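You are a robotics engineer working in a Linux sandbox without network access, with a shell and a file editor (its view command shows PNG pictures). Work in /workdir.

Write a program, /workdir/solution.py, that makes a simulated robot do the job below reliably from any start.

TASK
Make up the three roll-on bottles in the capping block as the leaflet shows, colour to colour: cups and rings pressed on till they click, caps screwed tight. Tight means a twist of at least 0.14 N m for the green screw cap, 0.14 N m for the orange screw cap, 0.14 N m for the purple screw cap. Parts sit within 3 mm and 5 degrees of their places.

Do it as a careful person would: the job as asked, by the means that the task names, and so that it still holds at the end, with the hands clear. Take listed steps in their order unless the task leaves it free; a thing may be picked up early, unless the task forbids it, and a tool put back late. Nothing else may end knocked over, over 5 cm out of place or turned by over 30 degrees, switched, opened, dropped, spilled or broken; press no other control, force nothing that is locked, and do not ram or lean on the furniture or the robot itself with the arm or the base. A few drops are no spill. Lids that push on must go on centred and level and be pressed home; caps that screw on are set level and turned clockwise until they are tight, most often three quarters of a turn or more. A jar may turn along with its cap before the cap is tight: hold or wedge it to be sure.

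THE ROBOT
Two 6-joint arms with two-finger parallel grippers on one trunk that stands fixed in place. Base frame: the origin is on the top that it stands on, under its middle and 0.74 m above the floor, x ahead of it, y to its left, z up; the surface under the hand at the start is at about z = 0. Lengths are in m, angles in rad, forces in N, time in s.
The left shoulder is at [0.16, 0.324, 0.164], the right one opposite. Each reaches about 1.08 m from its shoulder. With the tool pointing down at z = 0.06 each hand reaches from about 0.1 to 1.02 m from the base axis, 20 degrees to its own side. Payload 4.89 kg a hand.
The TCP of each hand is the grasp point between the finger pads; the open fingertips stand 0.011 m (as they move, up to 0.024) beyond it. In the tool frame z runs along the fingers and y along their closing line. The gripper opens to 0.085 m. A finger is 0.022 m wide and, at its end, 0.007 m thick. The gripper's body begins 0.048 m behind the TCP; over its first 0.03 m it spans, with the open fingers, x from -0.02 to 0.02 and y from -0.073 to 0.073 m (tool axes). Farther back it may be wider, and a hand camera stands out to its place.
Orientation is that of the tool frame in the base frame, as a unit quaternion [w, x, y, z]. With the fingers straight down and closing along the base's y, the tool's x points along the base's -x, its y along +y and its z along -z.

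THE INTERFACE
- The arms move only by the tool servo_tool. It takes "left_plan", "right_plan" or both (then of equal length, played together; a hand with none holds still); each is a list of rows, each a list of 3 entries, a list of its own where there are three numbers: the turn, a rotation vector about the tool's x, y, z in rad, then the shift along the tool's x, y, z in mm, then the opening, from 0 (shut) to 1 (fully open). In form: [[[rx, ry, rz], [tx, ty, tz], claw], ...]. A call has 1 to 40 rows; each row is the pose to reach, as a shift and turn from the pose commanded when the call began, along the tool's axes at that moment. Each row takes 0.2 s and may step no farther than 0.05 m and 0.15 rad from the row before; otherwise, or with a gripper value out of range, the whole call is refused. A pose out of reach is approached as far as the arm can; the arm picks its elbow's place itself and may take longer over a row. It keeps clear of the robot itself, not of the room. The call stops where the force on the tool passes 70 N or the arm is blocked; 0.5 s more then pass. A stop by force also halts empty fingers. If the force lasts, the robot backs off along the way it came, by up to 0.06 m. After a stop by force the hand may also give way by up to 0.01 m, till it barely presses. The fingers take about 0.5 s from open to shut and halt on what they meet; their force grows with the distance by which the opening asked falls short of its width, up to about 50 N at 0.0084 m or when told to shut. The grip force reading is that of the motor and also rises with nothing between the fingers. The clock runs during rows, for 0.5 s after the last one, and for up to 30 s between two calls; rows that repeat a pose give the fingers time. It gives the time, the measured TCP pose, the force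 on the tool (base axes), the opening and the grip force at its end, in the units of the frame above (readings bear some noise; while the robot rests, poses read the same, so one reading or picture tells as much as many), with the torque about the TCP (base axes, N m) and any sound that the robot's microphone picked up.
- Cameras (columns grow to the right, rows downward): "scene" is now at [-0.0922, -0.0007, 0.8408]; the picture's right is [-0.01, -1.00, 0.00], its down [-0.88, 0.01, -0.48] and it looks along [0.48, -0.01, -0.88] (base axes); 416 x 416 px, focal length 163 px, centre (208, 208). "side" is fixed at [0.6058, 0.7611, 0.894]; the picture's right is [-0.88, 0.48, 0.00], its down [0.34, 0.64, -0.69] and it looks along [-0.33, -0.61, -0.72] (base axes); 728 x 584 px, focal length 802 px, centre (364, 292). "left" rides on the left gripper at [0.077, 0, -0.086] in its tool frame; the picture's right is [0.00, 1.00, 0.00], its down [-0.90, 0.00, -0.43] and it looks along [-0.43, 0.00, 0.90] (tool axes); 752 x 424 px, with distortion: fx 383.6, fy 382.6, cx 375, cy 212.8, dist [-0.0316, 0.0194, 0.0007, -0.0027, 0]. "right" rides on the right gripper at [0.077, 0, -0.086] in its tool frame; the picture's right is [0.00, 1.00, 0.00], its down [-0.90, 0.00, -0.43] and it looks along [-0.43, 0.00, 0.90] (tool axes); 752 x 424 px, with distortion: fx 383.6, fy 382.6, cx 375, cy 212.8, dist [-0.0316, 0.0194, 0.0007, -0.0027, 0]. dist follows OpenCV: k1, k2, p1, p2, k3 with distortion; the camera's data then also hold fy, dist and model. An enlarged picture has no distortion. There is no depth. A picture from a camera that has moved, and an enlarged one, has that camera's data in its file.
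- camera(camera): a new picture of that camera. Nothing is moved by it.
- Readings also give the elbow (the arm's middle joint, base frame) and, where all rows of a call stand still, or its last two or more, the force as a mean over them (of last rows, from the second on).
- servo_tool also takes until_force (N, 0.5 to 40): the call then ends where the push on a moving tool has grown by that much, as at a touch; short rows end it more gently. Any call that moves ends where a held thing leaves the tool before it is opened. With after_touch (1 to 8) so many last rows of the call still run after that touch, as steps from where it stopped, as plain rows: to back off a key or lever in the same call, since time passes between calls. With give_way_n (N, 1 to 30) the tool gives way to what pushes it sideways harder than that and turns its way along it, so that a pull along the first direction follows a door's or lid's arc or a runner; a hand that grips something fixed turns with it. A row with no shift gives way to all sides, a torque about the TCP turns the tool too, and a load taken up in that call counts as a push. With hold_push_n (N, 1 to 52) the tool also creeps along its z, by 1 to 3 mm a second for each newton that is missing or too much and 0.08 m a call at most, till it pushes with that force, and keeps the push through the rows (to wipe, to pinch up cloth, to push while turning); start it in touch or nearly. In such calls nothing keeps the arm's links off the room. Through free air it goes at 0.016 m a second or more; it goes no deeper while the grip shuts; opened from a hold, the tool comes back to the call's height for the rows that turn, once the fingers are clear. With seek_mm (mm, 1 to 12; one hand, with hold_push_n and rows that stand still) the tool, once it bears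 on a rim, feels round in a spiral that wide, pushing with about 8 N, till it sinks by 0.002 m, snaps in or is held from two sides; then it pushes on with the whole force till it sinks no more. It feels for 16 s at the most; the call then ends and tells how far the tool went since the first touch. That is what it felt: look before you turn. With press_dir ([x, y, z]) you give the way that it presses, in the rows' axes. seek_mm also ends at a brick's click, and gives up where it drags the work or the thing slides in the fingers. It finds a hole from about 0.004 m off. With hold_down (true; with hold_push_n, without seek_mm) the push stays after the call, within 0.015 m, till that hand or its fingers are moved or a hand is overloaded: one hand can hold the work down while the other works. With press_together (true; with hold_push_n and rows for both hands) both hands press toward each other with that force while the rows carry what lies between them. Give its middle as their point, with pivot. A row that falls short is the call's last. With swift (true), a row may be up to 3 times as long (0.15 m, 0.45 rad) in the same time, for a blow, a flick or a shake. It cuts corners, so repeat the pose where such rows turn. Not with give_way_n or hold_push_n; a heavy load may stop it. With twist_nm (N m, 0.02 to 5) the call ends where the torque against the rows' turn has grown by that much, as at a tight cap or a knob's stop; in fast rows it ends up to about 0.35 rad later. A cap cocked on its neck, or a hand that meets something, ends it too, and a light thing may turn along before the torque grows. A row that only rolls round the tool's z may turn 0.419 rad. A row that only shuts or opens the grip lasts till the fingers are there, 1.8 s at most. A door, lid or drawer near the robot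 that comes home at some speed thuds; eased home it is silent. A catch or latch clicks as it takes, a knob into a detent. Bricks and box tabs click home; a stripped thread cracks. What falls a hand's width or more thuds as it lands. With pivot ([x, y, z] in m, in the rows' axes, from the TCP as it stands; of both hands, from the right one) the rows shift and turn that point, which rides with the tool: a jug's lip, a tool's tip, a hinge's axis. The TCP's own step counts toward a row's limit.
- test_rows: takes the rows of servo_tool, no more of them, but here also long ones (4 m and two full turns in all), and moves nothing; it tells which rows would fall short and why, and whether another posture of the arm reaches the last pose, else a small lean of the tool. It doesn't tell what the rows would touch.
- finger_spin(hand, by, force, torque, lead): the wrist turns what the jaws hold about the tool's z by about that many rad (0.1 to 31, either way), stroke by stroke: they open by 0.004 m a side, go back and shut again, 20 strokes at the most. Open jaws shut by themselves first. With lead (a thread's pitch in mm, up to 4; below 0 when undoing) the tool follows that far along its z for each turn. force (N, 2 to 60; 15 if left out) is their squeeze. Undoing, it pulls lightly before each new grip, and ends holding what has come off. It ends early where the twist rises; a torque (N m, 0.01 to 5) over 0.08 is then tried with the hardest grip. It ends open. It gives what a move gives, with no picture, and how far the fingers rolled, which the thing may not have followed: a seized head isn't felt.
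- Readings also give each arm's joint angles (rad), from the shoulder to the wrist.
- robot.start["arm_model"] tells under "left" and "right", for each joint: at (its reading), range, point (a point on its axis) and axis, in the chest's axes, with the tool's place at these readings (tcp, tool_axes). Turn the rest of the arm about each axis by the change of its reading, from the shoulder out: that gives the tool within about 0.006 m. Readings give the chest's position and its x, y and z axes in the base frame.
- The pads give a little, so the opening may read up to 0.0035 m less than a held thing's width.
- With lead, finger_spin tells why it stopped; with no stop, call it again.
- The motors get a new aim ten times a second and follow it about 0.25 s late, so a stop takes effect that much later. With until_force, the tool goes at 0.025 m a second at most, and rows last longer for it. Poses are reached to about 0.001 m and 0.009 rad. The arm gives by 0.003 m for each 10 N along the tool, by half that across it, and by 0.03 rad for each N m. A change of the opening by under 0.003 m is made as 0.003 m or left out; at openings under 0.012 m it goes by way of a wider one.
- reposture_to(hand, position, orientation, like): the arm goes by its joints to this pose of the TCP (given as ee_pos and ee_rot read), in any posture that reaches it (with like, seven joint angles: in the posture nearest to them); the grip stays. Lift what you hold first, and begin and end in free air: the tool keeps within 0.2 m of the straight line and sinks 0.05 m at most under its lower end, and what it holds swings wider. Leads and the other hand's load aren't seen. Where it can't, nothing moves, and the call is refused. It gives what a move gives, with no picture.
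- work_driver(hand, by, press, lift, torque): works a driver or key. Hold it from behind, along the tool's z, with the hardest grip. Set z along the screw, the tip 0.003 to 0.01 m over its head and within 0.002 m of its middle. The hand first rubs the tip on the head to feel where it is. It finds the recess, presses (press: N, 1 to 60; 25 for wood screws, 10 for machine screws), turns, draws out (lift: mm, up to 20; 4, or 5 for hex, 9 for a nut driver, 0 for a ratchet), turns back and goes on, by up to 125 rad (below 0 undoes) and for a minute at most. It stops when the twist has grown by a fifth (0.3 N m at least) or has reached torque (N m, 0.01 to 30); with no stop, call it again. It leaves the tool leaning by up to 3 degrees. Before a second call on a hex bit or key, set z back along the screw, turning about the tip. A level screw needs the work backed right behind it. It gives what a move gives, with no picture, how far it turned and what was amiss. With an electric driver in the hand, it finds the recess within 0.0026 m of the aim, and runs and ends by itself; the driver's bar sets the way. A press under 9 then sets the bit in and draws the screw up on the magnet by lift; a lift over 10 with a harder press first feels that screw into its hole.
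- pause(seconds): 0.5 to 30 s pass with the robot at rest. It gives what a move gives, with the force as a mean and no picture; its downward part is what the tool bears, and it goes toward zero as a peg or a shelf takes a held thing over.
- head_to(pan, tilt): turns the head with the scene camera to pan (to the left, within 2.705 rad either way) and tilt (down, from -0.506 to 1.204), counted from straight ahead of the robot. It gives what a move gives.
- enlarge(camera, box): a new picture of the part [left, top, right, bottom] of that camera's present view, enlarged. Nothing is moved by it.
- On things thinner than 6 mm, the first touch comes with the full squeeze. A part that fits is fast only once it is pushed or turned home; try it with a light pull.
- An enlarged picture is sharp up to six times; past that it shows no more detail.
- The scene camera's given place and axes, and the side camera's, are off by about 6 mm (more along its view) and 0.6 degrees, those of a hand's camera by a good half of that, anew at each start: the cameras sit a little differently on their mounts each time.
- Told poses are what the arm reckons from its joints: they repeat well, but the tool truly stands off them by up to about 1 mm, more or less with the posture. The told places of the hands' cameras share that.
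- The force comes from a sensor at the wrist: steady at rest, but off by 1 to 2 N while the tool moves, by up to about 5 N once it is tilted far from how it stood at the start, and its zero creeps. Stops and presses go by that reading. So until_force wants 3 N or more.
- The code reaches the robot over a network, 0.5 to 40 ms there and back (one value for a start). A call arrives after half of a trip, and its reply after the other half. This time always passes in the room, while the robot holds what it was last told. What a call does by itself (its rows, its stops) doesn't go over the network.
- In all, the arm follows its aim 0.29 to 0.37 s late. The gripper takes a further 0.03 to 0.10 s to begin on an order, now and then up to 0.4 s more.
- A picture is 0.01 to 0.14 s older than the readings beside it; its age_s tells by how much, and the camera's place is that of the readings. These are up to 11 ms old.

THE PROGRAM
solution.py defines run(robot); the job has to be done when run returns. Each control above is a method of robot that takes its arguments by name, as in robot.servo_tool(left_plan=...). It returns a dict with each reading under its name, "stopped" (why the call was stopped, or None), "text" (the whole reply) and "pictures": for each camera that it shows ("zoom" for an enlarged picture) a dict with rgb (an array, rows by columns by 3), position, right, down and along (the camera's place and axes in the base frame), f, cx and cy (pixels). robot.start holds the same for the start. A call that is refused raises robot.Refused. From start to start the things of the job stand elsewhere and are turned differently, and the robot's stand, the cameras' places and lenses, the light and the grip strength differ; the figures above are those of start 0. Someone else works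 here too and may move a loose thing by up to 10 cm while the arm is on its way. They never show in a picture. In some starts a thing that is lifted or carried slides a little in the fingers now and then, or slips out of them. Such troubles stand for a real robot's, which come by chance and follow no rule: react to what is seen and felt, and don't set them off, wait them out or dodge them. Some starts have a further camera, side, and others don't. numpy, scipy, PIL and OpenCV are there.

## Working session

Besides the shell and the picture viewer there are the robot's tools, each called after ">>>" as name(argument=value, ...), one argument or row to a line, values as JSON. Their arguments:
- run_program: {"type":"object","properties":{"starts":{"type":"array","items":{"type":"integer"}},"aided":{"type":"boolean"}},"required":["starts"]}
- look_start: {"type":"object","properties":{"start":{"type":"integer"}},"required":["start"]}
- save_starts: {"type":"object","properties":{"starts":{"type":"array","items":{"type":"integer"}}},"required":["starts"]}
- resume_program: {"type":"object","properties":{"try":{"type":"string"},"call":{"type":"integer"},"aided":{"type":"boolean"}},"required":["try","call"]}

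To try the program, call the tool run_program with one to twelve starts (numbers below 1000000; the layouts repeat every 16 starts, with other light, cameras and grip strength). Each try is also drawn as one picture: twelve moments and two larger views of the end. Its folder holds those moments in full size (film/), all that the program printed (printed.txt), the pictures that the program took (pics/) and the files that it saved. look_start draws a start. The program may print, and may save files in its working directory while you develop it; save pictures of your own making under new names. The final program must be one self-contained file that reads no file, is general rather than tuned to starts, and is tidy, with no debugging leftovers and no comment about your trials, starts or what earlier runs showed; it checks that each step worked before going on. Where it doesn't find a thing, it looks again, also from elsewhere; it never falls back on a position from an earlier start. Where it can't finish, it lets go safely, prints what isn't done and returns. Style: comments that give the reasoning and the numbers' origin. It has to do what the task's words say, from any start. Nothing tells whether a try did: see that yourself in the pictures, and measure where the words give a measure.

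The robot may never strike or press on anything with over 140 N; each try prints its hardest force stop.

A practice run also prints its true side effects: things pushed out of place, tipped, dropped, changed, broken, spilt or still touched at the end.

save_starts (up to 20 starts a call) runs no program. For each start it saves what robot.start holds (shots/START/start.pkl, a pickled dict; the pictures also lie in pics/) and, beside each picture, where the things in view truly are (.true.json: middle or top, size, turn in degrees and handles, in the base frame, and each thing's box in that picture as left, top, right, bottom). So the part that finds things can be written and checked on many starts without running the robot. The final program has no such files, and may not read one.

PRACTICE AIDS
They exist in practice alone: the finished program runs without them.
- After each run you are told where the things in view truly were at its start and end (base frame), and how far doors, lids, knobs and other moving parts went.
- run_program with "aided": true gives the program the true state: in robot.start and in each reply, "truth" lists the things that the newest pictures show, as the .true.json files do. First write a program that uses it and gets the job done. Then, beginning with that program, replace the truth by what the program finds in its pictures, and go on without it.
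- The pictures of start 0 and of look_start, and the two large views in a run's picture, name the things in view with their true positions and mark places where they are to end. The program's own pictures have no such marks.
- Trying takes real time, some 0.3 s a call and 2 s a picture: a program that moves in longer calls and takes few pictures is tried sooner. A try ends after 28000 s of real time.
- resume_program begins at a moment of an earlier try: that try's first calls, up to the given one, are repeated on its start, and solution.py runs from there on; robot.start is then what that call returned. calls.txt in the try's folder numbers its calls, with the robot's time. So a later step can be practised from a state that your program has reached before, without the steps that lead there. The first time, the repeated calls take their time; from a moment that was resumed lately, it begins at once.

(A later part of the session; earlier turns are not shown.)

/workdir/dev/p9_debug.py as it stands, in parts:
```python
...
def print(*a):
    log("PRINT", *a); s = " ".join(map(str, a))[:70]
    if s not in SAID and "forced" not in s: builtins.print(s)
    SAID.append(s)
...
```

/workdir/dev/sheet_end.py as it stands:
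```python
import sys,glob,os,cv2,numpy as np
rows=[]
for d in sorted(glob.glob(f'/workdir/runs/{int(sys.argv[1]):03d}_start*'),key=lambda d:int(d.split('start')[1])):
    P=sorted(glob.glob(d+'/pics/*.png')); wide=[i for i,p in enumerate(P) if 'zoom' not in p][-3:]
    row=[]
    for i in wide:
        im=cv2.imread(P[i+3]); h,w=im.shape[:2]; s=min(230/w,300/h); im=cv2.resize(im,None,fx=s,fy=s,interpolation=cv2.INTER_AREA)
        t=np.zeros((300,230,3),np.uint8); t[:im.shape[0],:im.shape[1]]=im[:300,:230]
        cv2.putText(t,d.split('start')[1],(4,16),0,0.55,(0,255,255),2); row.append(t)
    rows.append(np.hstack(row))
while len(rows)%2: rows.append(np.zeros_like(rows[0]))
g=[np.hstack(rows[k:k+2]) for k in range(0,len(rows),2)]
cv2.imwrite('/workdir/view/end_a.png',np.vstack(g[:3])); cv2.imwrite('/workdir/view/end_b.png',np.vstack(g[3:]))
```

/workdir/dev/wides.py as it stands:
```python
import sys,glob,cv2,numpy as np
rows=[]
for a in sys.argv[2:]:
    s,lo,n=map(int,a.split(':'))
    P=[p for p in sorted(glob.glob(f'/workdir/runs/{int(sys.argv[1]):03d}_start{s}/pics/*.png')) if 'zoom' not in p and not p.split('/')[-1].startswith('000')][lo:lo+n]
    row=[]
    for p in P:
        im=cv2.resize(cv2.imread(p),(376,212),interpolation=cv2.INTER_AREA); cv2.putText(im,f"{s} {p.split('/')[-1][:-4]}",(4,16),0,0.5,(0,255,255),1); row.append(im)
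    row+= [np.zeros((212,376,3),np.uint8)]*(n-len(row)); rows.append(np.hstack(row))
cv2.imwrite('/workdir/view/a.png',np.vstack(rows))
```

```bash
cd /workdir
sed -i 's/300/132/g' dev/sheet_end.py && sed -i "s#^cv2.imwrite.*#cv2.imwrite('/workdir/view/end_a.png',np.vstack(g))#" dev/sheet_end.py && python3 dev/sheet_end.py 29
python3 dev/wides.py 28 201:16:4 203:19:4 206:19:4 208:19:4 && cp view/a.png view/b.png
ls runs/029_start212/pics/*.png | grep -v zoom | sed 's#.*/##' | tr '\n' ' '; echo; ls runs/029_start417/pics/*.png | grep -v zoom | sed 's#.*/##' | tr '\n' ' '
```

```text
000_left.png 000_right.png 000_scene.png 000_side.png 002_right.png 005_right.png 007_right.png 010_right.png 012_right.png 017_left.png 019_left.png 022_left.png 024_left.png 027_left.png 030_left.png 033_right.png 038_left.png 048_left.png 060_left.png 074_left.png 078_left.png 084_left.png 102_left.png 108_left.png 124_left.png 129_left.png 138_left.png 148_left.png 157_left.png 167_left.png 189_left.png 210_left.png 232_left.png 251_left.png 273_left.png 292_right.png 314_right.png 336_right.png 357_right.png 402_right.png 447_right.png 
000_left.png 000_right.png 000_scene.png 000_side.png 002_right.png 005_right.png 007_right.png 010_right.png 012_right.png 016_left.png 019_left.png 021_left.png 024_left.png 026_left.png 029_left.png 032_right.png 037_left.png 048_left.png 060_left.png 070_left.png 081_left.png 091_left.png 102_left.png 125_left.png 148_left.png 171_left.png 190_left.png 227_left.png 247_right.png 269_right.png 290_right.png 312_right.png 357_right.png 401_right.png 404_right.png 407_right.png 412_right.png 
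```

View /workdir/view/end_a.png

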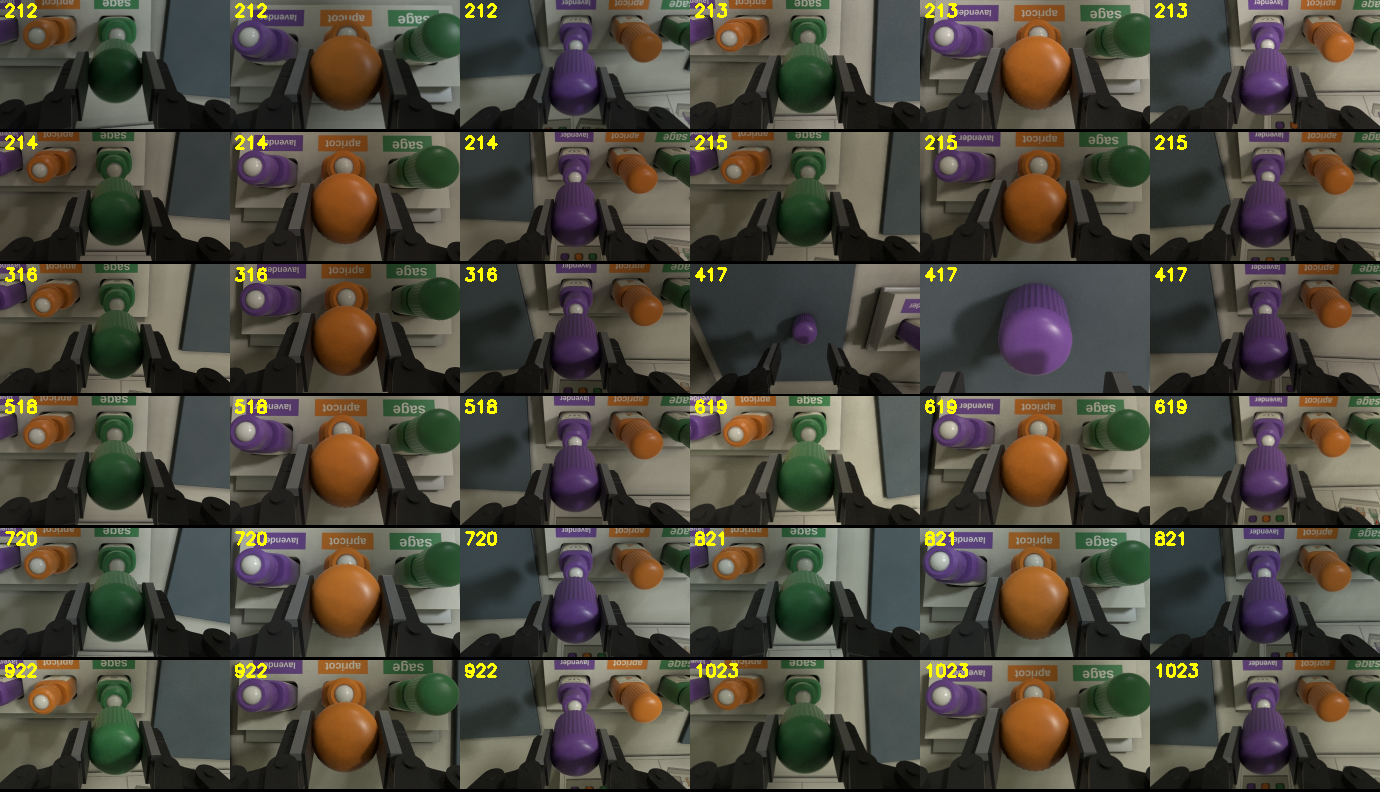

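View /workdir/view/b.png

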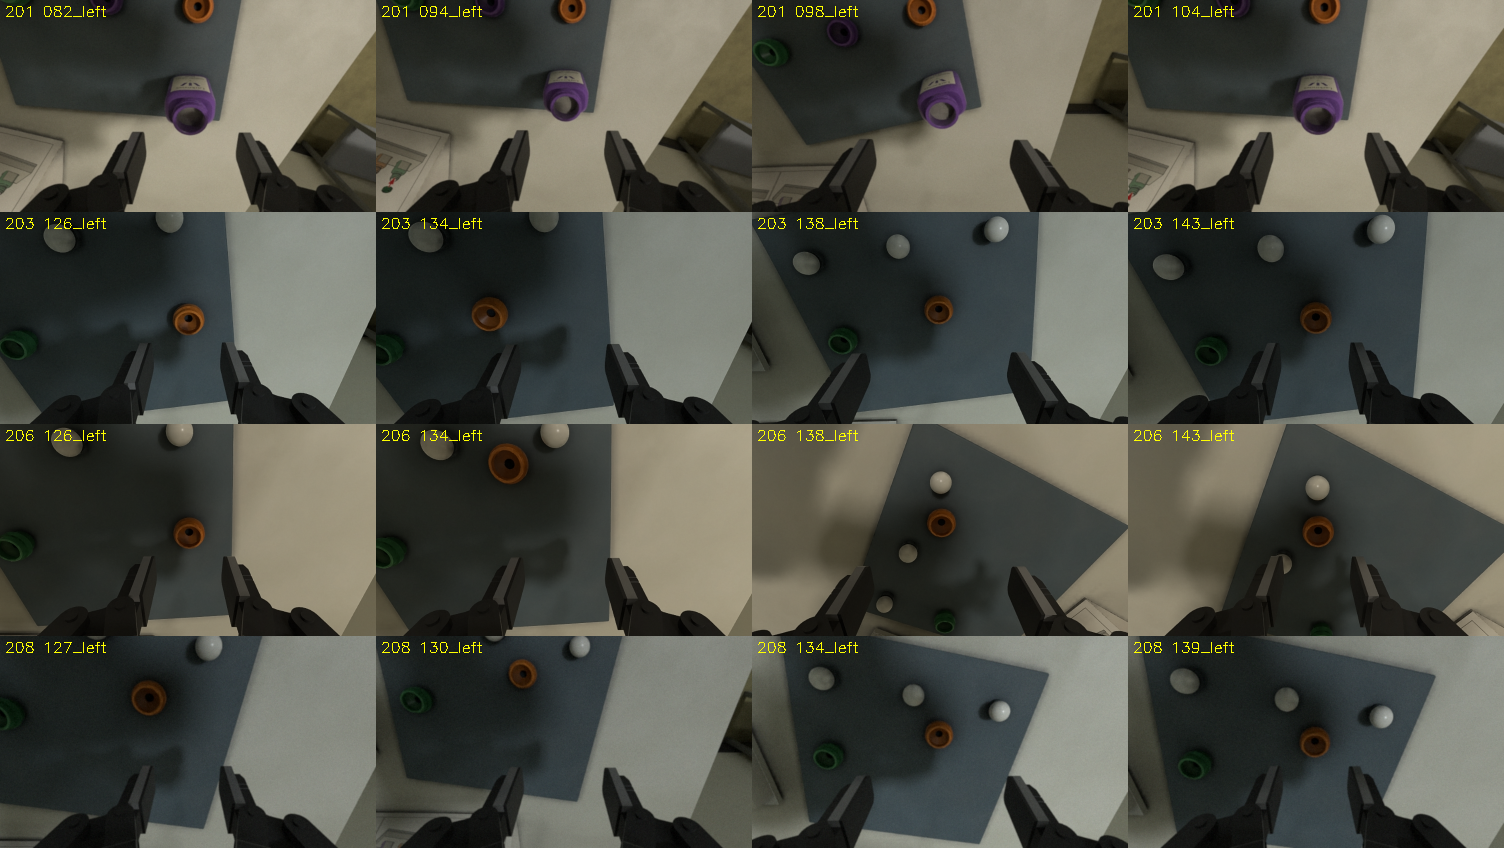

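View /workdir/runs/029_start212/film.png

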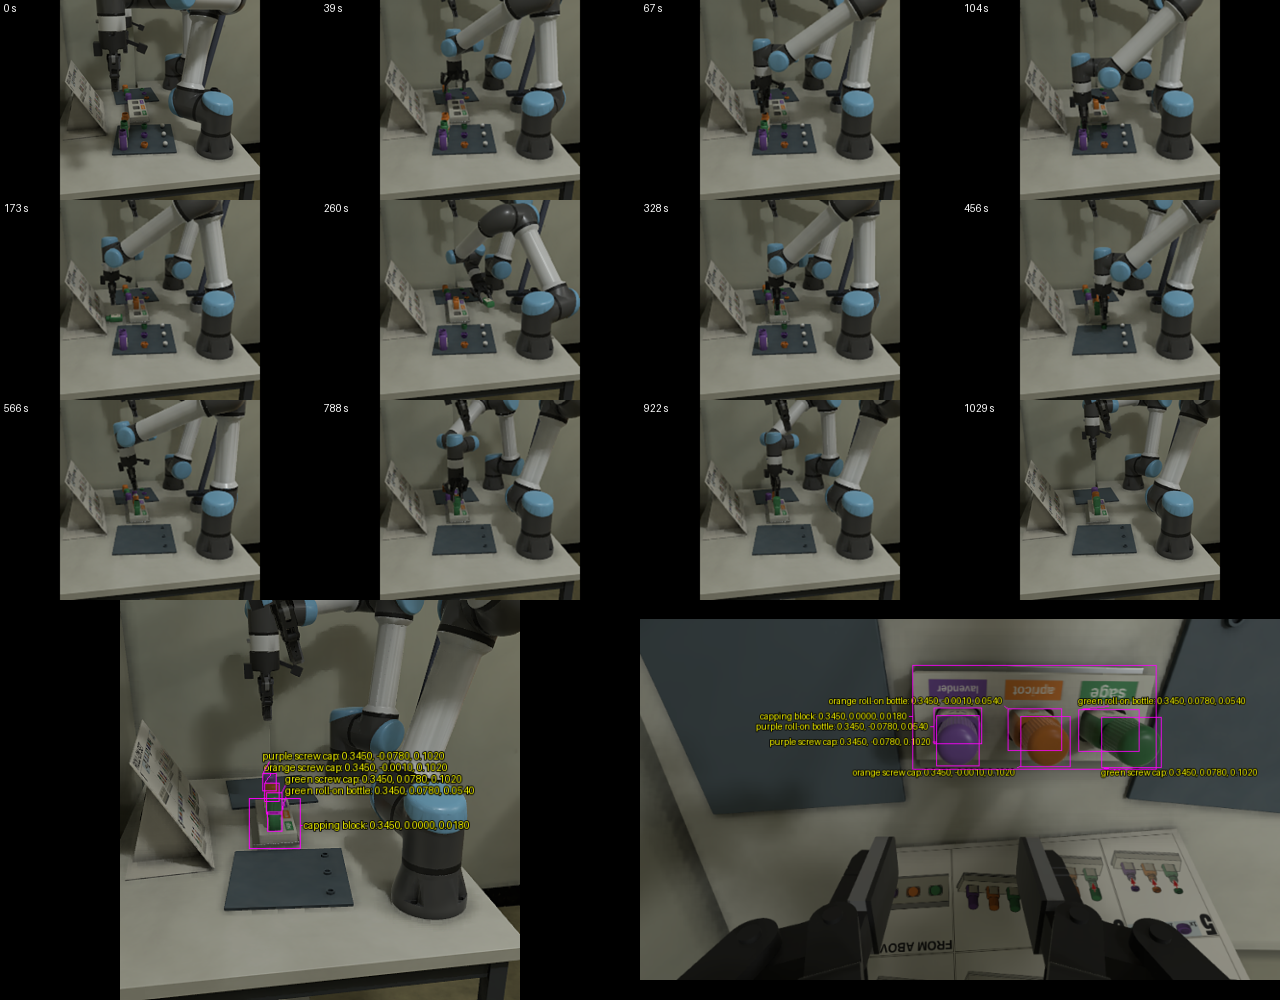

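>>> run_program(
  starts=[5000,5001,5003,5006,5010,5013,71234,88891,123460,345677,600002,987655],
)

```text
start 5000: the program ran to its end; ended at 852 s after 402 calls; force stops 0; side effects: none; picture: runs/030_start5000/film.png
truly, at the start (base frame, m): green roll-on bottle middle [0.392, 0.257, 0.048], turned -73.0 degrees; roller ball middle [0.21, 0.313, 0.022], turned -171.0 degrees; orange roll-on bottle middle [0.405, 0.173, 0.048], turned -92.0 degrees; roller ball middle [0.224, 0.229, 0.022], turned -171.0 degrees; purple roll-on bottle middle [0.378, 0.341, 0.048], turned -77.0 degrees; roller ball middle [0.238, 0.146, 0.022], turned -171.0 degrees; green ball cup middle [0.322, 0.159, 0.018], turned -81.0 degrees; green snap ring middle [0.283, -0.42, 0.014], turned -91.0 degrees; green screw cap middle [0.394, -0.336, 0.03], turned -91.0 degrees; orange ball cup middle [0.294, 0.327, 0.018], turned -81.0 degrees; orange snap ring middle [0.285, -0.25, 0.014], turned -91.0 degrees; orange screw cap middle [0.393, -0.421, 0.03], turned -91.0 degrees; purple ball cup middle [0.308, 0.243, 0.018], turned -81.0 degrees; purple snap ring middle [0.284, -0.335, 0.014], turned -91.0 degrees; purple screw cap middle [0.395, -0.251, 0.03], turned -91.0 degrees; leaflet middle [0.59, 0.125, 0.133], turned -94.0 degrees
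truly, at the end (base frame, m): green roll-on bottle middle [0.345, 0.028, 0.054], turned -90.0 degrees; roller ball middle [0.345, 0.028, 0.105], turned -122.0 degrees; orange roll-on bottle middle [0.345, -0.05, 0.054], turned -90.0 degrees; roller ball middle [0.345, -0.05, 0.105], turned -164.0 degrees; purple roll-on bottle middle [0.345, -0.129, 0.054], turned -90.0 degrees; roller ball middle [0.345, -0.129, 0.105], turned -175.0 degrees; green ball cup middle [0.345, 0.028, 0.095], turned -80.0 degrees; green snap ring middle [0.345, 0.028, 0.105], turned -165.0 degrees; green screw cap middle [0.345, 0.028, 0.102], turned -150.0 degrees; orange ball cup middle [0.345, -0.05, 0.095], turned -95.0 degrees; orange snap ring middle [0.345, -0.05, 0.105], turned -91.0 degrees; orange screw cap middle [0.345, -0.05, 0.102], turned -163.0 degrees; purple ball cup middle [0.345, -0.129, 0.095], turned -81.0 degrees; purple snap ring middle [0.345, -0.129, 0.105], turned -151.0 degrees; purple screw cap middle [0.345, -0.129, 0.102], turned -82.0 degrees; capping block middle [0.345, -0.05, 0.018], turned -90.0 degrees
orange cup: it has slipped out of the fingers
green: done
orange: done
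purple: done

start 5001: the program ran to its end; ended at 830 s after 397 calls; force stops 0; side effects: none; picture: runs/030_start5001/film.png
truly, at the start (base frame, m): green roll-on bottle middle [0.391, 0.295, 0.048], turned -68.0 degrees; roller ball middle [0.206, 0.336, 0.022], turned -166.0 degrees; orange roll-on bottle middle [0.413, 0.213, 0.048], turned -87.0 degrees; roller ball middle [0.227, 0.253, 0.022], turned -166.0 degrees; purple roll-on bottle middle [0.37, 0.378, 0.048], turned -72.0 degrees; roller ball middle [0.248, 0.171, 0.022], turned -166.0 degrees; green ball cup middle [0.33, 0.192, 0.018], turned -76.0 degrees; green snap ring middle [0.302, -0.428, 0.014], turned -94.0 degrees; green screw cap middle [0.418, -0.35, 0.03], turned -94.0 degrees; orange ball cup middle [0.288, 0.357, 0.018], turned -76.0 degrees; orange snap ring middle [0.314, -0.258, 0.014], turned -94.0 degrees; orange screw cap middle [0.412, -0.435, 0.03], turned -94.0 degrees; purple ball cup middle [0.309, 0.274, 0.018], turned -76.0 degrees; purple snap ring middle [0.308, -0.343, 0.014], turned -94.0 degrees; purple screw cap middle [0.423, -0.265, 0.03], turned -94.0 degrees; leaflet middle [0.608, 0.034, 0.133], turned -88.0 degrees
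truly, at the end (base frame, m): green roll-on bottle middle [0.345, 0.027, 0.054], turned -90.0 degrees; roller ball middle [0.345, 0.027, 0.105], turned -158.0 degrees; orange roll-on bottle middle [0.345, -0.051, 0.054], turned -90.0 degrees; roller ball middle [0.345, -0.051, 0.105], turned -162.0 degrees; purple roll-on bottle middle [0.345, -0.128, 0.054], turned -90.0 degrees; roller ball middle [0.345, -0.128, 0.105], turned -175.0 degrees; green ball cup middle [0.345, 0.027, 0.095], turned -75.0 degrees; green snap ring middle [0.345, 0.027, 0.105], turned 176.0 degrees; green screw cap middle [0.345, 0.027, 0.102], turned -152.0 degrees; orange ball cup middle [0.345, -0.051, 0.095], turned -76.0 degrees; orange snap ring middle [0.345, -0.051, 0.105], turned -99.0 degrees; orange screw cap middle [0.345, -0.051, 0.102], turned -162.0 degrees; purple ball cup middle [0.345, -0.128, 0.095], turned -76.0 degrees; purple snap ring middle [0.345, -0.128, 0.105], turned 172.0 degrees; purple screw cap middle [0.345, -0.128, 0.102], turned -94.0 degrees; capping block middle [0.345, -0.05, 0.018], turned -90.0 degrees
green: done
orange: done
purple: done

start 5003: the program ran to its end; ended at 885 s after 408 calls; force stops 0; side effects: none; picture: runs/030_start5003/film.png
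truly, at the start (base frame, m): green roll-on bottle middle [0.423, 0.285, 0.048], turned -73.0 degrees; roller ball middle [0.241, 0.342, 0.022], turned -171.0 degrees; orange roll-on bottle middle [0.436, 0.201, 0.048], turned -92.0 degrees; roller ball middle [0.255, 0.258, 0.022], turned -171.0 degrees; purple roll-on bottle middle [0.409, 0.369, 0.048], turned -77.0 degrees; roller ball middle [0.268, 0.174, 0.022], turned -171.0 degrees; green ball cup middle [0.352, 0.188, 0.018], turned -81.0 degrees; green snap ring middle [0.291, -0.41, 0.014], turned -91.0 degrees; green screw cap middle [0.402, -0.326, 0.03], turned -91.0 degrees; orange ball cup middle [0.325, 0.356, 0.018], turned -81.0 degrees; orange snap ring middle [0.293, -0.24, 0.014], turned -91.0 degrees; orange screw cap middle [0.401, -0.411, 0.03], turned -91.0 degrees; purple ball cup middle [0.339, 0.272, 0.018], turned -81.0 degrees; purple snap ring middle [0.292, -0.325, 0.014], turned -91.0 degrees; purple screw cap middle [0.403, -0.241, 0.03], turned -91.0 degrees; capping block middle [0.345, -0.05, 0.018], turned -90.0 degrees
truly, at the end (base frame, m): green roll-on bottle middle [0.345, 0.028, 0.054], turned -90.0 degrees; roller ball middle [0.345, 0.028, 0.105], turned -141.0 degrees; orange roll-on bottle middle [0.345, -0.05, 0.054], turned -90.0 degrees; purple roll-on bottle middle [0.345, -0.128, 0.054], turned -90.0 degrees; green ball cup middle [0.345, 0.028, 0.095], turned -81.0 degrees; green snap ring middle [0.345, 0.028, 0.105], turned -166.0 degrees; green screw cap middle [0.345, 0.028, 0.102], turned -158.0 degrees; orange ball cup middle [0.345, -0.05, 0.095], turned -78.0 degrees; orange snap ring middle [0.345, -0.05, 0.105], turned -89.0 degrees; orange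 screw cap middle [0.345, -0.05, 0.102], turned 180.0 degrees; purple ball cup middle [0.345, -0.128, 0.095], turned -81.0 degrees; purple snap ring middle [0.345, -0.128, 0.105], turned -150.0 degrees; purple screw cap middle [0.345, -0.128, 0.102], turned -85.0 degrees; capping block middle [0.345, -0.05, 0.018], turned -90.0 degrees; parts board middle [0.352, -0.325, 0.004], turned -91.0 degrees; leaflet middle [0.608, 0.02, 0.133], turned -88.0 degrees
orange bottle: it has slipped out of the fingers
green: done
orange: done
purple: done

start 5006: the program ran to its end; ended at 852 s after 398 calls; force stops 0; side effects: none; picture: runs/030_start5006/film.png
truly, at the start (base frame, m): green roll-on bottle middle [0.437, 0.249, 0.048], turned -76.0 degrees; roller ball middle [0.259, 0.318, 0.022], turned -174.0 degrees; orange roll-on bottle middle [0.445, 0.165, 0.048], turned -95.0 degrees; roller ball middle [0.267, 0.233, 0.022], turned -174.0 degrees; purple roll-on bottle middle [0.428, 0.334, 0.048], turned -80.0 degrees; roller ball middle [0.276, 0.148, 0.022], turned -174.0 degrees; green ball cup middle [0.36, 0.157, 0.018], turned -84.0 degrees; green snap ring middle [0.345, -0.426, 0.014], turned -90.0 degrees; green screw cap middle [0.455, -0.342, 0.03], turned -90.0 degrees; orange ball cup middle [0.344, 0.326, 0.018], turned -84.0 degrees; orange snap ring middle [0.346, -0.256, 0.014], turned -90.0 degrees; orange screw cap middle [0.455, -0.427, 0.03], turned -90.0 degrees; purple ball cup middle [0.352, 0.241, 0.018], turned -84.0 degrees; purple snap ring middle [0.345, -0.341, 0.014], turned -90.0 degrees; purple screw cap middle [0.456, -0.257, 0.03], turned -90.0 degrees; leaflet middle [0.608, 0.068, 0.133],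 turned -91.0 degrees
truly, at the end (base frame, m): green roll-on bottle middle [0.345, 0.027, 0.054], turned -90.0 degrees; roller ball middle [0.345, 0.027, 0.105], turned -126.0 degrees; orange roll-on bottle middle [0.345, -0.05, 0.054], turned -90.0 degrees; roller ball middle [0.345, -0.05, 0.105], turned -167.0 degrees; purple roll-on bottle middle [0.345, -0.129, 0.054], turned -90.0 degrees; roller ball middle [0.345, -0.129, 0.105], turned -163.0 degrees; green ball cup middle [0.345, 0.027, 0.095], turned -85.0 degrees; green snap ring middle [0.345, 0.027, 0.105], turned -165.0 degrees; green screw cap middle [0.345, 0.027, 0.102], turned -148.0 degrees; orange ball cup middle [0.345, -0.05, 0.095], turned -85.0 degrees; orange snap ring middle [0.345, -0.05, 0.105], turned -90.0 degrees; orange screw cap middle [0.345, -0.05, 0.102], turned -166.0 degrees; purple ball cup middle [0.345, -0.129, 0.095], turned -85.0 degrees; purple snap ring middle [0.345, -0.129, 0.105], turned -151.0 degrees; purple screw cap middle [0.345, -0.129, 0.102], turned -85.0 degrees; capping block middle [0.345, -0.05, 0.018], turned -90.0 degrees
green ring: it isn't where it was
green: done
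orange: done
purple: done

start 5010: the program ran to its end; ended at 872 s after 401 calls; force stops 0; side effects: none; picture: runs/030_start5010/film.png
truly, at the start (base frame, m): green roll-on bottle middle [0.395, 0.224, 0.048], turned -84.0 degrees; roller ball middle [0.228, 0.314, 0.022], turned 178.0 degrees; orange roll-on bottle middle [0.393, 0.139, 0.048], turned -103.0 degrees; roller ball middle [0.225, 0.229, 0.022], turned 178.0 degrees; purple roll-on bottle middle [0.398, 0.309, 0.048], turned -88.0 degrees; roller ball middle [0.223, 0.144, 0.022], turned 178.0 degrees; green ball cup middle [0.308, 0.142, 0.018], turned -92.0 degrees; green snap ring middle [0.354, -0.435, 0.014], turned -88.0 degrees; green screw cap middle [0.46, -0.346, 0.03], turned -88.0 degrees; orange ball cup middle [0.313, 0.312, 0.018], turned -92.0 degrees; orange snap ring middle [0.347, -0.265, 0.014], turned -88.0 degrees; orange screw cap middle [0.464, -0.431, 0.03], turned -88.0 degrees; purple ball cup middle [0.31, 0.227, 0.018], turned -92.0 degrees; purple snap ring middle [0.35, -0.35, 0.014], turned -88.0 degrees; purple screw cap middle [0.457, -0.261, 0.03], turned -88.0 degrees; leaflet middle [0.589, 0.017, 0.133], turned -89.0 degrees
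truly, at the end (base frame, m): green roll-on bottle middle [0.345, 0.028, 0.054], turned -90.0 degrees; roller ball middle [0.345, 0.028, 0.105], turned -173.0 degrees; orange roll-on bottle middle [0.345, -0.05, 0.054], turned -90.0 degrees; roller ball middle [0.345, -0.05, 0.105], turned -178.0 degrees; purple roll-on bottle middle [0.345, -0.128, 0.054], turned -90.0 degrees; roller ball middle [0.345, -0.128, 0.105], turned -180.0 degrees; green ball cup middle [0.345, 0.028, 0.095], turned -92.0 degrees; green screw cap middle [0.345, 0.028, 0.102], turned -151.0 degrees; orange ball cup middle [0.345, -0.05, 0.095], turned -91.0 degrees; orange snap ring middle [0.345, -0.05, 0.105], turned -88.0 degrees; orange screw cap middle [0.345, -0.05, 0.102], turned -163.0 degrees; purple ball cup middle [0.345, -0.128, 0.095], turned -104.0 degrees; purple screw cap middle [0.345, -0.128, 0.102], turned -86.0 degrees; capping block middle [0.345, -0.05, 0.018], turned -90.0 degrees; leaflet middle [0.589, 0.017, 0.133], turned -89.0 degrees; parts board middle [0.41, -0.348, 0.004], turned -88.0 degrees
purple cap: it isn't where it was
green: done
orange: done
purple: done

start 5013: the program ran to its end; ended at 841 s after 387 calls; force stops 0; side effects: none; picture: runs/030_start5013/film.png
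truly, at the start (base frame, m): green roll-on bottle middle [0.428, 0.266, 0.048], turned -80.0 degrees; roller ball middle [0.255, 0.346, 0.022], turned -178.0 degrees; orange roll-on bottle middle [0.43, 0.181, 0.048], turned -99.0 degrees; roller ball middle [0.258, 0.261, 0.022], turned -178.0 degrees; purple roll-on bottle middle [0.425, 0.351, 0.048], turned -84.0 degrees; roller ball middle [0.26, 0.176, 0.022], turned -178.0 degrees; green ball cup middle [0.345, 0.178, 0.018], turned -88.0 degrees; green snap ring middle [0.371, -0.415, 0.014], turned -91.0 degrees; green screw cap middle [0.482, -0.332, 0.03], turned -91.0 degrees; orange ball cup middle [0.34, 0.348, 0.018], turned -88.0 degrees; orange snap ring middle [0.374, -0.245, 0.014], turned -91.0 degrees; orange screw cap middle [0.481, -0.417, 0.03], turned -91.0 degrees; purple ball cup middle [0.343, 0.263, 0.018], turned -88.0 degrees; purple snap ring middle [0.372, -0.33, 0.014], turned -91.0 degrees; purple screw cap middle [0.484, -0.247, 0.03], turned -91.0 degrees; leaflet middle [0.597, 0.075, 0.133], turned -89.0 degrees
truly, at the end (base frame, m): green roll-on bottle middle [0.345, 0.027, 0.054], turned -90.0 degrees; roller ball middle [0.345, 0.027, 0.105], turned 146.0 degrees; orange roll-on bottle middle [0.345, -0.049, 0.054], turned -90.0 degrees; roller ball middle [0.345, -0.049, 0.105], turned -166.0 degrees; purple roll-on bottle middle [0.345, -0.128, 0.054], turned -90.0 degrees; roller ball middle [0.345, -0.128, 0.105], turned -175.0 degrees; green ball cup middle [0.345, 0.027, 0.095], turned -90.0 degrees; green screw cap middle [0.345, 0.027, 0.102], turned -168.0 degrees; orange ball cup middle [0.345, -0.049, 0.095], turned -79.0 degrees; orange screw cap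 middle [0.345, -0.049, 0.102], turned -167.0 degrees; purple ball cup middle [0.345, -0.128, 0.095], turned -89.0 degrees; purple screw cap middle [0.345, -0.128, 0.102], turned -90.0 degrees; capping block middle [0.345, -0.05, 0.018], turned -90.0 degrees; parts board middle [0.432, -0.331, 0.004], turned -91.0 degrees; leaflet middle [0.597, 0.075, 0.133], turned -89.0 degrees
green: done
orange: done
purple: done

start 71234: the program ran to its end; ended at 803 s after 387 calls; force stops 0; side effects: none; picture: runs/030_start71234/film.png
truly, at the start (base frame, m): green roll-on bottle middle [0.395, 0.224, 0.048], turned -84.0 degrees; roller ball middle [0.228, 0.314, 0.022], turned 178.0 degrees; orange roll-on bottle middle [0.393, 0.139, 0.048], turned -103.0 degrees; roller ball middle [0.225, 0.229, 0.022], turned 178.0 degrees; purple roll-on bottle middle [0.398, 0.309, 0.048], turned -88.0 degrees; roller ball middle [0.223, 0.144, 0.022], turned 178.0 degrees; green ball cup middle [0.308, 0.142, 0.018], turned -92.0 degrees; green snap ring middle [0.354, -0.435, 0.014], turned -88.0 degrees; green screw cap middle [0.46, -0.346, 0.03], turned -88.0 degrees; orange ball cup middle [0.313, 0.312, 0.018], turned -92.0 degrees; orange snap ring middle [0.347, -0.265, 0.014], turned -88.0 degrees; orange screw cap middle [0.464, -0.431, 0.03], turned -88.0 degrees; purple ball cup middle [0.31, 0.227, 0.018], turned -92.0 degrees; purple snap ring middle [0.351, -0.35, 0.014], turned -88.0 degrees; purple screw cap middle [0.457, -0.261, 0.03], turned -88.0 degrees; leaflet middle [0.589, 0.017, 0.133], turned -89.0 degrees
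truly, at the end (base frame, m): green roll-on bottle middle [0.345, 0.029, 0.054], turned -90.0 degrees; roller ball middle [0.345, 0.029, 0.105], turned -139.0 degrees; orange roll-on bottle middle [0.345, -0.05, 0.054], turned -90.0 degrees; roller ball middle [0.345, -0.05, 0.105], turned 149.0 degrees; purple roll-on bottle middle [0.345, -0.128, 0.054], turned -90.0 degrees; roller ball middle [0.345, -0.128, 0.105], turned -174.0 degrees; green ball cup middle [0.345, 0.029, 0.095], turned -91.0 degrees; green snap ring middle [0.345, 0.029, 0.105], turned -163.0 degrees; green screw cap middle [0.345, 0.029, 0.102], turned -141.0 degrees; orange ball cup middle [0.345, -0.05, 0.095], turned -93.0 degrees; orange snap ring middle [0.345, -0.05, 0.105], turned -89.0 degrees; orange screw cap middle [0.345, -0.05, 0.102], turned -160.0 degrees; purple ball cup middle [0.345, -0.128, 0.095], turned -91.0 degrees; purple snap ring middle [0.345, -0.128, 0.105], turned -147.0 degrees; purple screw cap middle [0.345, -0.128, 0.102], turned -84.0 degrees; capping block middle [0.345, -0.05, 0.018], turned -90.0 degrees
green: done
orange: done
purple: done

start 88891: the program ran to its end; ended at 808 s after 389 calls; force stops 0; side effects: none; picture: runs/030_start88891/film.png
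truly, at the start (base frame, m): green roll-on bottle middle [0.423, 0.285, 0.048], turned -73.0 degrees; roller ball middle [0.241, 0.342, 0.022], turned -171.0 degrees; orange roll-on bottle middle [0.436, 0.201, 0.048], turned -92.0 degrees; roller ball middle [0.255, 0.258, 0.022], turned -171.0 degrees; purple roll-on bottle middle [0.409, 0.369, 0.048], turned -77.0 degrees; roller ball middle [0.268, 0.174, 0.022], turned -171.0 degrees; green ball cup middle [0.352, 0.188, 0.018], turned -81.0 degrees; green snap ring middle [0.291, -0.41, 0.014], turned -91.0 degrees; green screw cap middle [0.402, -0.326, 0.03], turned -91.0 degrees; orange ball cup middle [0.325, 0.356, 0.018], turned -81.0 degrees; orange snap ring middle [0.293, -0.24, 0.014], turned -91.0 degrees; orange screw cap middle [0.401, -0.411, 0.03], turned -91.0 degrees; purple ball cup middle [0.339, 0.272, 0.018], turned -81.0 degrees; purple snap ring middle [0.292, -0.325, 0.014], turned -91.0 degrees; purple screw cap middle [0.403, -0.241, 0.03], turned -91.0 degrees; capping block middle [0.345, -0.05, 0.018], turned -90.0 degrees
truly, at the end (base frame, m): green roll-on bottle middle [0.345, 0.028, 0.054], turned -90.0 degrees; roller ball middle [0.345, 0.028, 0.105], turned -143.0 degrees; orange roll-on bottle middle [0.345, -0.05, 0.054], turned -90.0 degrees; roller ball middle [0.345, -0.05, 0.105], turned -169.0 degrees; purple roll-on bottle middle [0.345, -0.128, 0.054], turned -90.0 degrees; roller ball middle [0.345, -0.128, 0.105], turned -163.0 degrees; green ball cup middle [0.345, 0.028, 0.095], turned -81.0 degrees; green snap ring middle [0.345, 0.028, 0.105], turned -169.0 degrees; green screw cap middle [0.345, 0.028, 0.102], turned -164.0 degrees; orange ball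 cup middle [0.345, -0.05, 0.095], turned -80.0 degrees; orange snap ring middle [0.345, -0.05, 0.105], turned -90.0 degrees; orange screw cap middle [0.345, -0.05, 0.102], turned -180.0 degrees; purple ball cup middle [0.345, -0.128, 0.095], turned -80.0 degrees; purple snap ring middle [0.345, -0.128, 0.105], turned -150.0 degrees; purple screw cap middle [0.345, -0.128, 0.102], turned -86.0 degrees; capping block middle [0.345, -0.05, 0.018], turned -90.0 degrees
green: done
orange: done
purple: done

start 123460: the program ran to its end; ended at 800 s after 384 calls; force stops 0; side effects: none; picture: runs/030_start123460/film.png
truly, at the start (base frame, m): green roll-on bottle middle [0.415, 0.274, 0.048], turned -87.0 degrees; roller ball middle [0.254, 0.375, 0.022], turned 175.0 degrees; orange roll-on bottle middle [0.407, 0.19, 0.048], turned -106.0 degrees; roller ball middle [0.246, 0.29, 0.022], turned 175.0 degrees; purple roll-on bottle middle [0.423, 0.359, 0.048], turned -91.0 degrees; roller ball middle [0.238, 0.206, 0.022], turned 175.0 degrees; green ball cup middle [0.323, 0.198, 0.018], turned -95.0 degrees; green snap ring middle [0.281, -0.372, 0.014], turned -86.0 degrees; green screw cap middle [0.384, -0.279, 0.03], turned -86.0 degrees; orange ball cup middle [0.339, 0.367, 0.018], turned -95.0 degrees; orange snap ring middle [0.268, -0.203, 0.014], turned -86.0 degrees; orange screw cap middle [0.39, -0.364, 0.03], turned -86.0 degrees; purple ball cup middle [0.331, 0.282, 0.018], turned -95.0 degrees; purple snap ring middle [0.274, -0.287, 0.014], turned -86.0 degrees; purple screw cap middle [0.377, -0.194, 0.03], turned -86.0 degrees; leaflet middle [0.604, 0.022, 0.133], turned -85.0 degrees
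truly, at the end (base frame, m): green roll-on bottle middle [0.345, 0.078, 0.054], turned -90.0 degrees; roller ball middle [0.345, 0.078, 0.105], turned 154.0 degrees; orange roll-on bottle middle [0.345, -0.001, 0.054], turned -90.0 degrees; roller ball middle [0.345, -0.001, 0.105], turned 174.0 degrees; purple roll-on bottle middle [0.345, -0.078, 0.054], turned -90.0 degrees; roller ball middle [0.345, -0.078, 0.105], turned -171.0 degrees; green ball cup middle [0.345, 0.078, 0.095], turned -96.0 degrees; green snap ring middle [0.345, 0.078, 0.105], turned -161.0 degrees; green screw cap middle [0.345, 0.078, 0.102], turned -145.0 degrees; orange ball cup middle [0.345, -0.001, 0.095], turned -96.0 degrees; orange snap ring middle [0.345, -0.001, 0.105], turned -101.0 degrees; orange screw cap middle [0.345, -0.001, 0.102], turned -158.0 degrees; purple ball cup middle [0.345, -0.078, 0.095], turned -95.0 degrees; purple snap ring middle [0.345, -0.078, 0.105], turned -145.0 degrees; purple screw cap middle [0.345, -0.078, 0.102], turned -77.0 degrees; capping block middle [0.345, 0.0, 0.018], turned -90.0 degrees
green: done
orange: done
purple: done

start 345677: the program ran to its end; ended at 843 s after 384 calls; force stops 0; side effects: none; picture: runs/030_start345677/film.png
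truly, at the start (base frame, m): green roll-on bottle middle [0.439, 0.244, 0.048], turned -89.0 degrees; roller ball middle [0.28, 0.348, 0.022], turned 173.0 degrees; orange roll-on bottle middle [0.429, 0.16, 0.048], turned -108.0 degrees; roller ball middle [0.27, 0.264, 0.022], turned 173.0 degrees; purple roll-on bottle middle [0.449, 0.329, 0.048], turned -93.0 degrees; roller ball middle [0.26, 0.179, 0.022], turned 173.0 degrees; green ball cup middle [0.345, 0.169, 0.018], turned -97.0 degrees; green snap ring middle [0.336, -0.437, 0.014], turned -86.0 degrees; green screw cap middle [0.44, -0.344, 0.03], turned -86.0 degrees; orange ball cup middle [0.364, 0.338, 0.018], turned -97.0 degrees; orange snap ring middle [0.324, -0.267, 0.014], turned -86.0 degrees; orange screw cap middle [0.446, -0.429, 0.03], turned -86.0 degrees; purple ball cup middle [0.354, 0.254, 0.018], turned -97.0 degrees; purple snap ring middle [0.33, -0.352, 0.014], turned -86.0 degrees; purple screw cap middle [0.433, -0.259, 0.03], turned -86.0 degrees; leaflet middle [0.61, 0.025, 0.133], turned -90.0 degrees
truly, at the end (base frame, m): green roll-on bottle middle [0.345, 0.029, 0.054], turned -90.0 degrees; roller ball middle [0.345, 0.029, 0.105], turned 174.0 degrees; orange roll-on bottle middle [0.345, -0.05, 0.054], turned -90.0 degrees; roller ball middle [0.345, -0.05, 0.105], turned 180.0 degrees; purple roll-on bottle middle [0.345, -0.129, 0.054], turned -90.0 degrees; roller ball middle [0.345, -0.129, 0.105], turned -172.0 degrees; green ball cup middle [0.345, 0.029, 0.095], turned -101.0 degrees; green snap ring middle [0.345, 0.029, 0.105], turned -161.0 degrees; green screw cap middle [0.345, 0.029, 0.102], turned -176.0 degrees; orange ball cup middle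 [0.345, -0.05, 0.095], turned -97.0 degrees; orange snap ring middle [0.345, -0.05, 0.105], turned -86.0 degrees; orange screw cap middle [0.345, -0.05, 0.102], turned -176.0 degrees; purple ball cup middle [0.345, -0.129, 0.095], turned -97.0 degrees; purple snap ring middle [0.345, -0.129, 0.105], turned -146.0 degrees; purple screw cap middle [0.345, -0.129, 0.102], turned -86.0 degrees; capping block middle [0.345, -0.05, 0.018], turned -90.0 degrees
purple bottle: it isn't in the fingers
green: done
orange: done
purple: done

start 600002: the program ran to its end; ended at 848 s after 406 calls; force stops 0; side effects: none; picture: runs/030_start600002/film.png
truly, at the start (base frame, m): green roll-on bottle middle [0.395, 0.224, 0.048], turned -84.0 degrees; roller ball middle [0.228, 0.314, 0.022], turned 178.0 degrees; orange roll-on bottle middle [0.393, 0.139, 0.048], turned -103.0 degrees; roller ball middle [0.225, 0.229, 0.022], turned 178.0 degrees; purple roll-on bottle middle [0.398, 0.309, 0.048], turned -88.0 degrees; roller ball middle [0.223, 0.144, 0.022], turned 178.0 degrees; green ball cup middle [0.308, 0.142, 0.018], turned -92.0 degrees; green snap ring middle [0.354, -0.435, 0.014], turned -88.0 degrees; green screw cap middle [0.46, -0.346, 0.03], turned -88.0 degrees; orange ball cup middle [0.313, 0.312, 0.018], turned -92.0 degrees; orange snap ring middle [0.347, -0.265, 0.014], turned -88.0 degrees; orange screw cap middle [0.464, -0.431, 0.03], turned -88.0 degrees; purple ball cup middle [0.31, 0.227, 0.018], turned -92.0 degrees; purple snap ring middle [0.351, -0.35, 0.014], turned -88.0 degrees; purple screw cap middle [0.457, -0.261, 0.03], turned -88.0 degrees; leaflet middle [0.589, 0.017, 0.133], turned -89.0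 degrees
truly, at the end (base frame, m): green roll-on bottle middle [0.345, 0.029, 0.054], turned -90.0 degrees; roller ball middle [0.345, 0.029, 0.105], turned -159.0 degrees; orange roll-on bottle middle [0.345, -0.049, 0.054], turned -90.0 degrees; roller ball middle [0.345, -0.049, 0.105], turned 158.0 degrees; purple roll-on bottle middle [0.345, -0.129, 0.054], turned -90.0 degrees; roller ball middle [0.345, -0.129, 0.105], turned -173.0 degrees; green snap ring middle [0.345, 0.029, 0.105], turned -163.0 degrees; green screw cap middle [0.345, 0.029, 0.102], turned -143.0 degrees; orange ball cup middle [0.345, -0.049, 0.095], turned -97.0 degrees; orange snap ring middle [0.345, -0.049, 0.105], turned -87.0 degrees; orange screw cap middle [0.345, -0.049, 0.102], turned -163.0 degrees; purple ball cup middle [0.345, -0.129, 0.095], turned -92.0 degrees; purple snap ring middle [0.345, -0.129, 0.105], turned -146.0 degrees; purple screw cap middle [0.345, -0.129, 0.102], turned -81.0 degrees; capping block middle [0.345, -0.05, 0.018], turned -90.0 degrees; leaflet middle [0.589, 0.017, 0.133], turned -89.0 degrees
green bottle: it has slipped out of the fingers
green: done
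orange: done
purple: done

start 987655: the program ran to its end; ended at 866 s after 394 calls; force stops 0; side effects: none; picture: runs/030_start987655/film.png
truly, at the start (base frame, m): green roll-on bottle middle [0.449, 0.291, 0.048], turned -81.0 degrees; roller ball middle [0.277, 0.373, 0.022], turned -179.0 degrees; orange roll-on bottle middle [0.45, 0.206, 0.048], turned -100.0 degrees; roller ball middle [0.279, 0.288, 0.022], turned -179.0 degrees; purple roll-on bottle middle [0.447, 0.376, 0.048], turned -85.0 degrees; roller ball middle [0.28, 0.203, 0.022], turned -179.0 degrees; green ball cup middle [0.365, 0.205, 0.018], turned -89.0 degrees; green snap ring middle [0.328, -0.431, 0.014], turned -85.0 degrees; green screw cap middle [0.43, -0.337, 0.03], turned -85.0 degrees; orange ball cup middle [0.362, 0.375, 0.018], turned -89.0 degrees; orange snap ring middle [0.313, -0.262, 0.014], turned -85.0 degrees; orange screw cap middle [0.437, -0.422, 0.03], turned -85.0 degrees; purple ball cup middle [0.364, 0.29, 0.018], turned -89.0 degrees; purple snap ring middle [0.32, -0.347, 0.014], turned -85.0 degrees; purple screw cap middle [0.422, -0.252, 0.03], turned -85.0 degrees; capping block middle [0.345, -0.05, 0.018], turned -90.0 degrees
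truly, at the end (base frame, m): green roll-on bottle middle [0.345, 0.029, 0.054], turned -90.0 degrees; roller ball middle [0.345, 0.029, 0.105], turned 180.0 degrees; orange roll-on bottle middle [0.345, -0.05, 0.054], turned -90.0 degrees; roller ball middle [0.345, -0.05, 0.105], turned 160.0 degrees; purple roll-on bottle middle [0.345, -0.128, 0.054], turned -90.0 degrees; roller ball middle [0.345, -0.128, 0.105], turned -168.0 degrees; green ball cup middle [0.345, 0.029, 0.095], turned -68.0 degrees; green snap ring middle [0.345, 0.029, 0.105], turned -160.0 degrees; green screw cap middle [0.345, 0.029, 0.102], turned -175.0 degrees; orange ball cup middle [0.345, -0.05, 0.095], turned -89.0 degrees; orange snap ring middle [0.345, -0.05, 0.105], turned -85.0 degrees; orange screw cap middle [0.345, -0.05, 0.102], turned -169.0 degrees; purple ball cup middle [0.345, -0.128, 0.095], turned -89.0 degrees; purple snap ring middle [0.345, -0.128, 0.105], turned -145.0 degrees; purple screw cap middle [0.345, -0.128, 0.102], turned -91.0 degrees; capping block middle [0.345, -0.05, 0.018], turned -90.0 degrees
green cup: it isn't in the fingers
purple cap: it has been moved
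green: done
orange: done
purple: done
```

```bash
cd /workdir
python3 dev/sheet_end.py 30
python3 - <<'E'
import glob
for s in (5000,5003,5006,5010,345677,600002,987655):
    P=[p.split('/')[-1][:3] for p in sorted(glob.glob(f'/workdir/runs/030_start{s}/pics/*.png')) if 'zoom' not in p and not p.split('/')[-1].startswith('000')]
    print(s,' '.join(f'{i}:{p}' for i,p in enumerate(P) if i>=12))
E
```

```text
5000 12:038 13:048 14:061 15:071 16:082 17:092 18:103 19:126 20:137 21:141 22:146 23:168 24:191 25:209 26:235 27:255 28:276 29:298 30:319 31:365 32:410
5003 12:037 13:051 14:055 15:061 16:071 17:082 18:091 19:102 20:111 21:121 22:144 23:167 24:189 25:208 26:233 27:254 28:275 29:297 30:318 31:364 32:411
5006 12:037 13:041 14:051 15:062 16:073 17:084 18:094 19:105 20:128 21:151 22:174 23:193 24:212 25:232 26:239 27:243 28:247 29:269 30:290 31:312 32:359 33:405
5010 12:038 13:048 14:060 15:070 16:081 17:091 18:102 19:126 20:149 21:171 22:190 23:216 24:236 25:259 26:281 27:303 28:348 29:394 30:401 31:404 32:409
345677 12:038 13:049 14:060 15:071 16:082 17:092 18:099 19:105 20:129 21:152 22:174 23:193 24:213 25:232 26:254 27:276 28:297 29:343 30:389
600002 12:038 13:049 14:060 15:073 16:077 17:083 18:092 19:103 20:112 21:123 22:146 23:169 24:191 25:210 26:237 27:257 28:278 29:300 30:321 31:369 32:415
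987655 12:037 13:041 14:051 15:063 16:073 17:084 18:093 19:105 20:128 21:151 22:163 23:172 24:191 25:212 26:232 27:254 28:275 29:297 30:342 31:391 32:395 33:398 34:402
```

View /workdir/view/end_a.png

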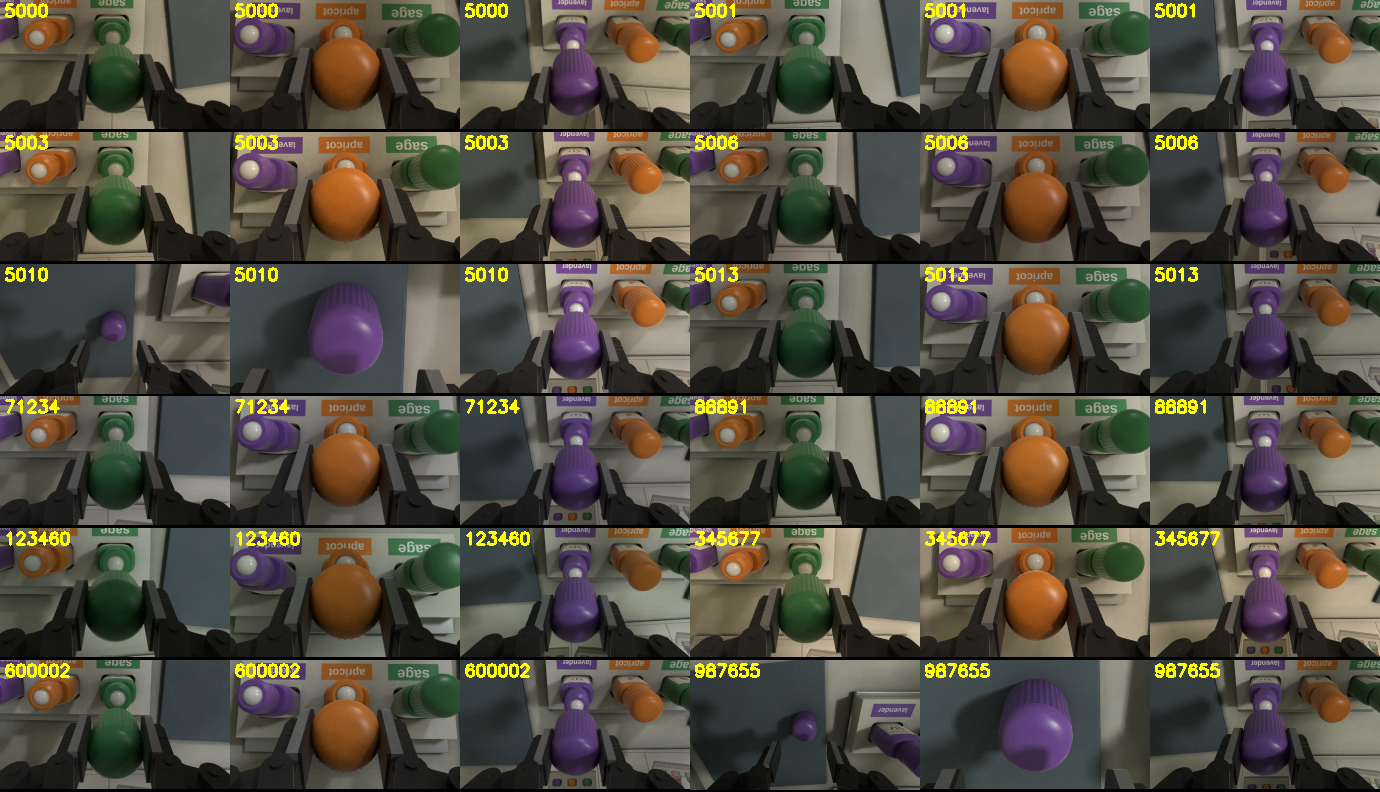

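```bash
cd /workdir && python3 - <<'E'
import glob,cv2,numpy as np
def tile(s,n):
    p=glob.glob(f'/workdir/runs/030_start{s}/pics/{n:03d}_*.png')[0]
    im=cv2.resize(cv2.imread(p),(340,192),interpolation=cv2.INTER_AREA); cv2.putText(im,f"{s} {p.split('/')[-1][:-4]}",(4,16),0,0.5,(0,255,255),1); return im
def after(s,n,k):
    N=[int(p.split('/')[-1][:3]) for p in sorted(glob.glob(f'/workdir/runs/030_start{s}/pics/*.png'))]
    return N[N.index(n)+k]
L=[(5000,126),(5000,137),(5003,37),(5003,51),
   (600002,60),(600002,73),(5006,232),(5006,239),
   (345677,82),(345677,92),(345677,99),(345677,after(345677,99,1)),
   (987655,151),(987655,after(987655,151,2)),(987655,163),(987655,after(987655,163,1)),
   (5010,after(5010,303,3)),(5010,after(5010,348,3)),(5010,394),(5010,401)]
T=[tile(*a) for a in L]
cv2.imwrite('view/a.png',np.vstack([np.hstack(T[k:k+4]) for k in range(0,20,4)]))
E
cmp solution.py keep/final_a.py && cmp solution.py runs/030_start5000/solution.py && echo same
```

```text
same
```

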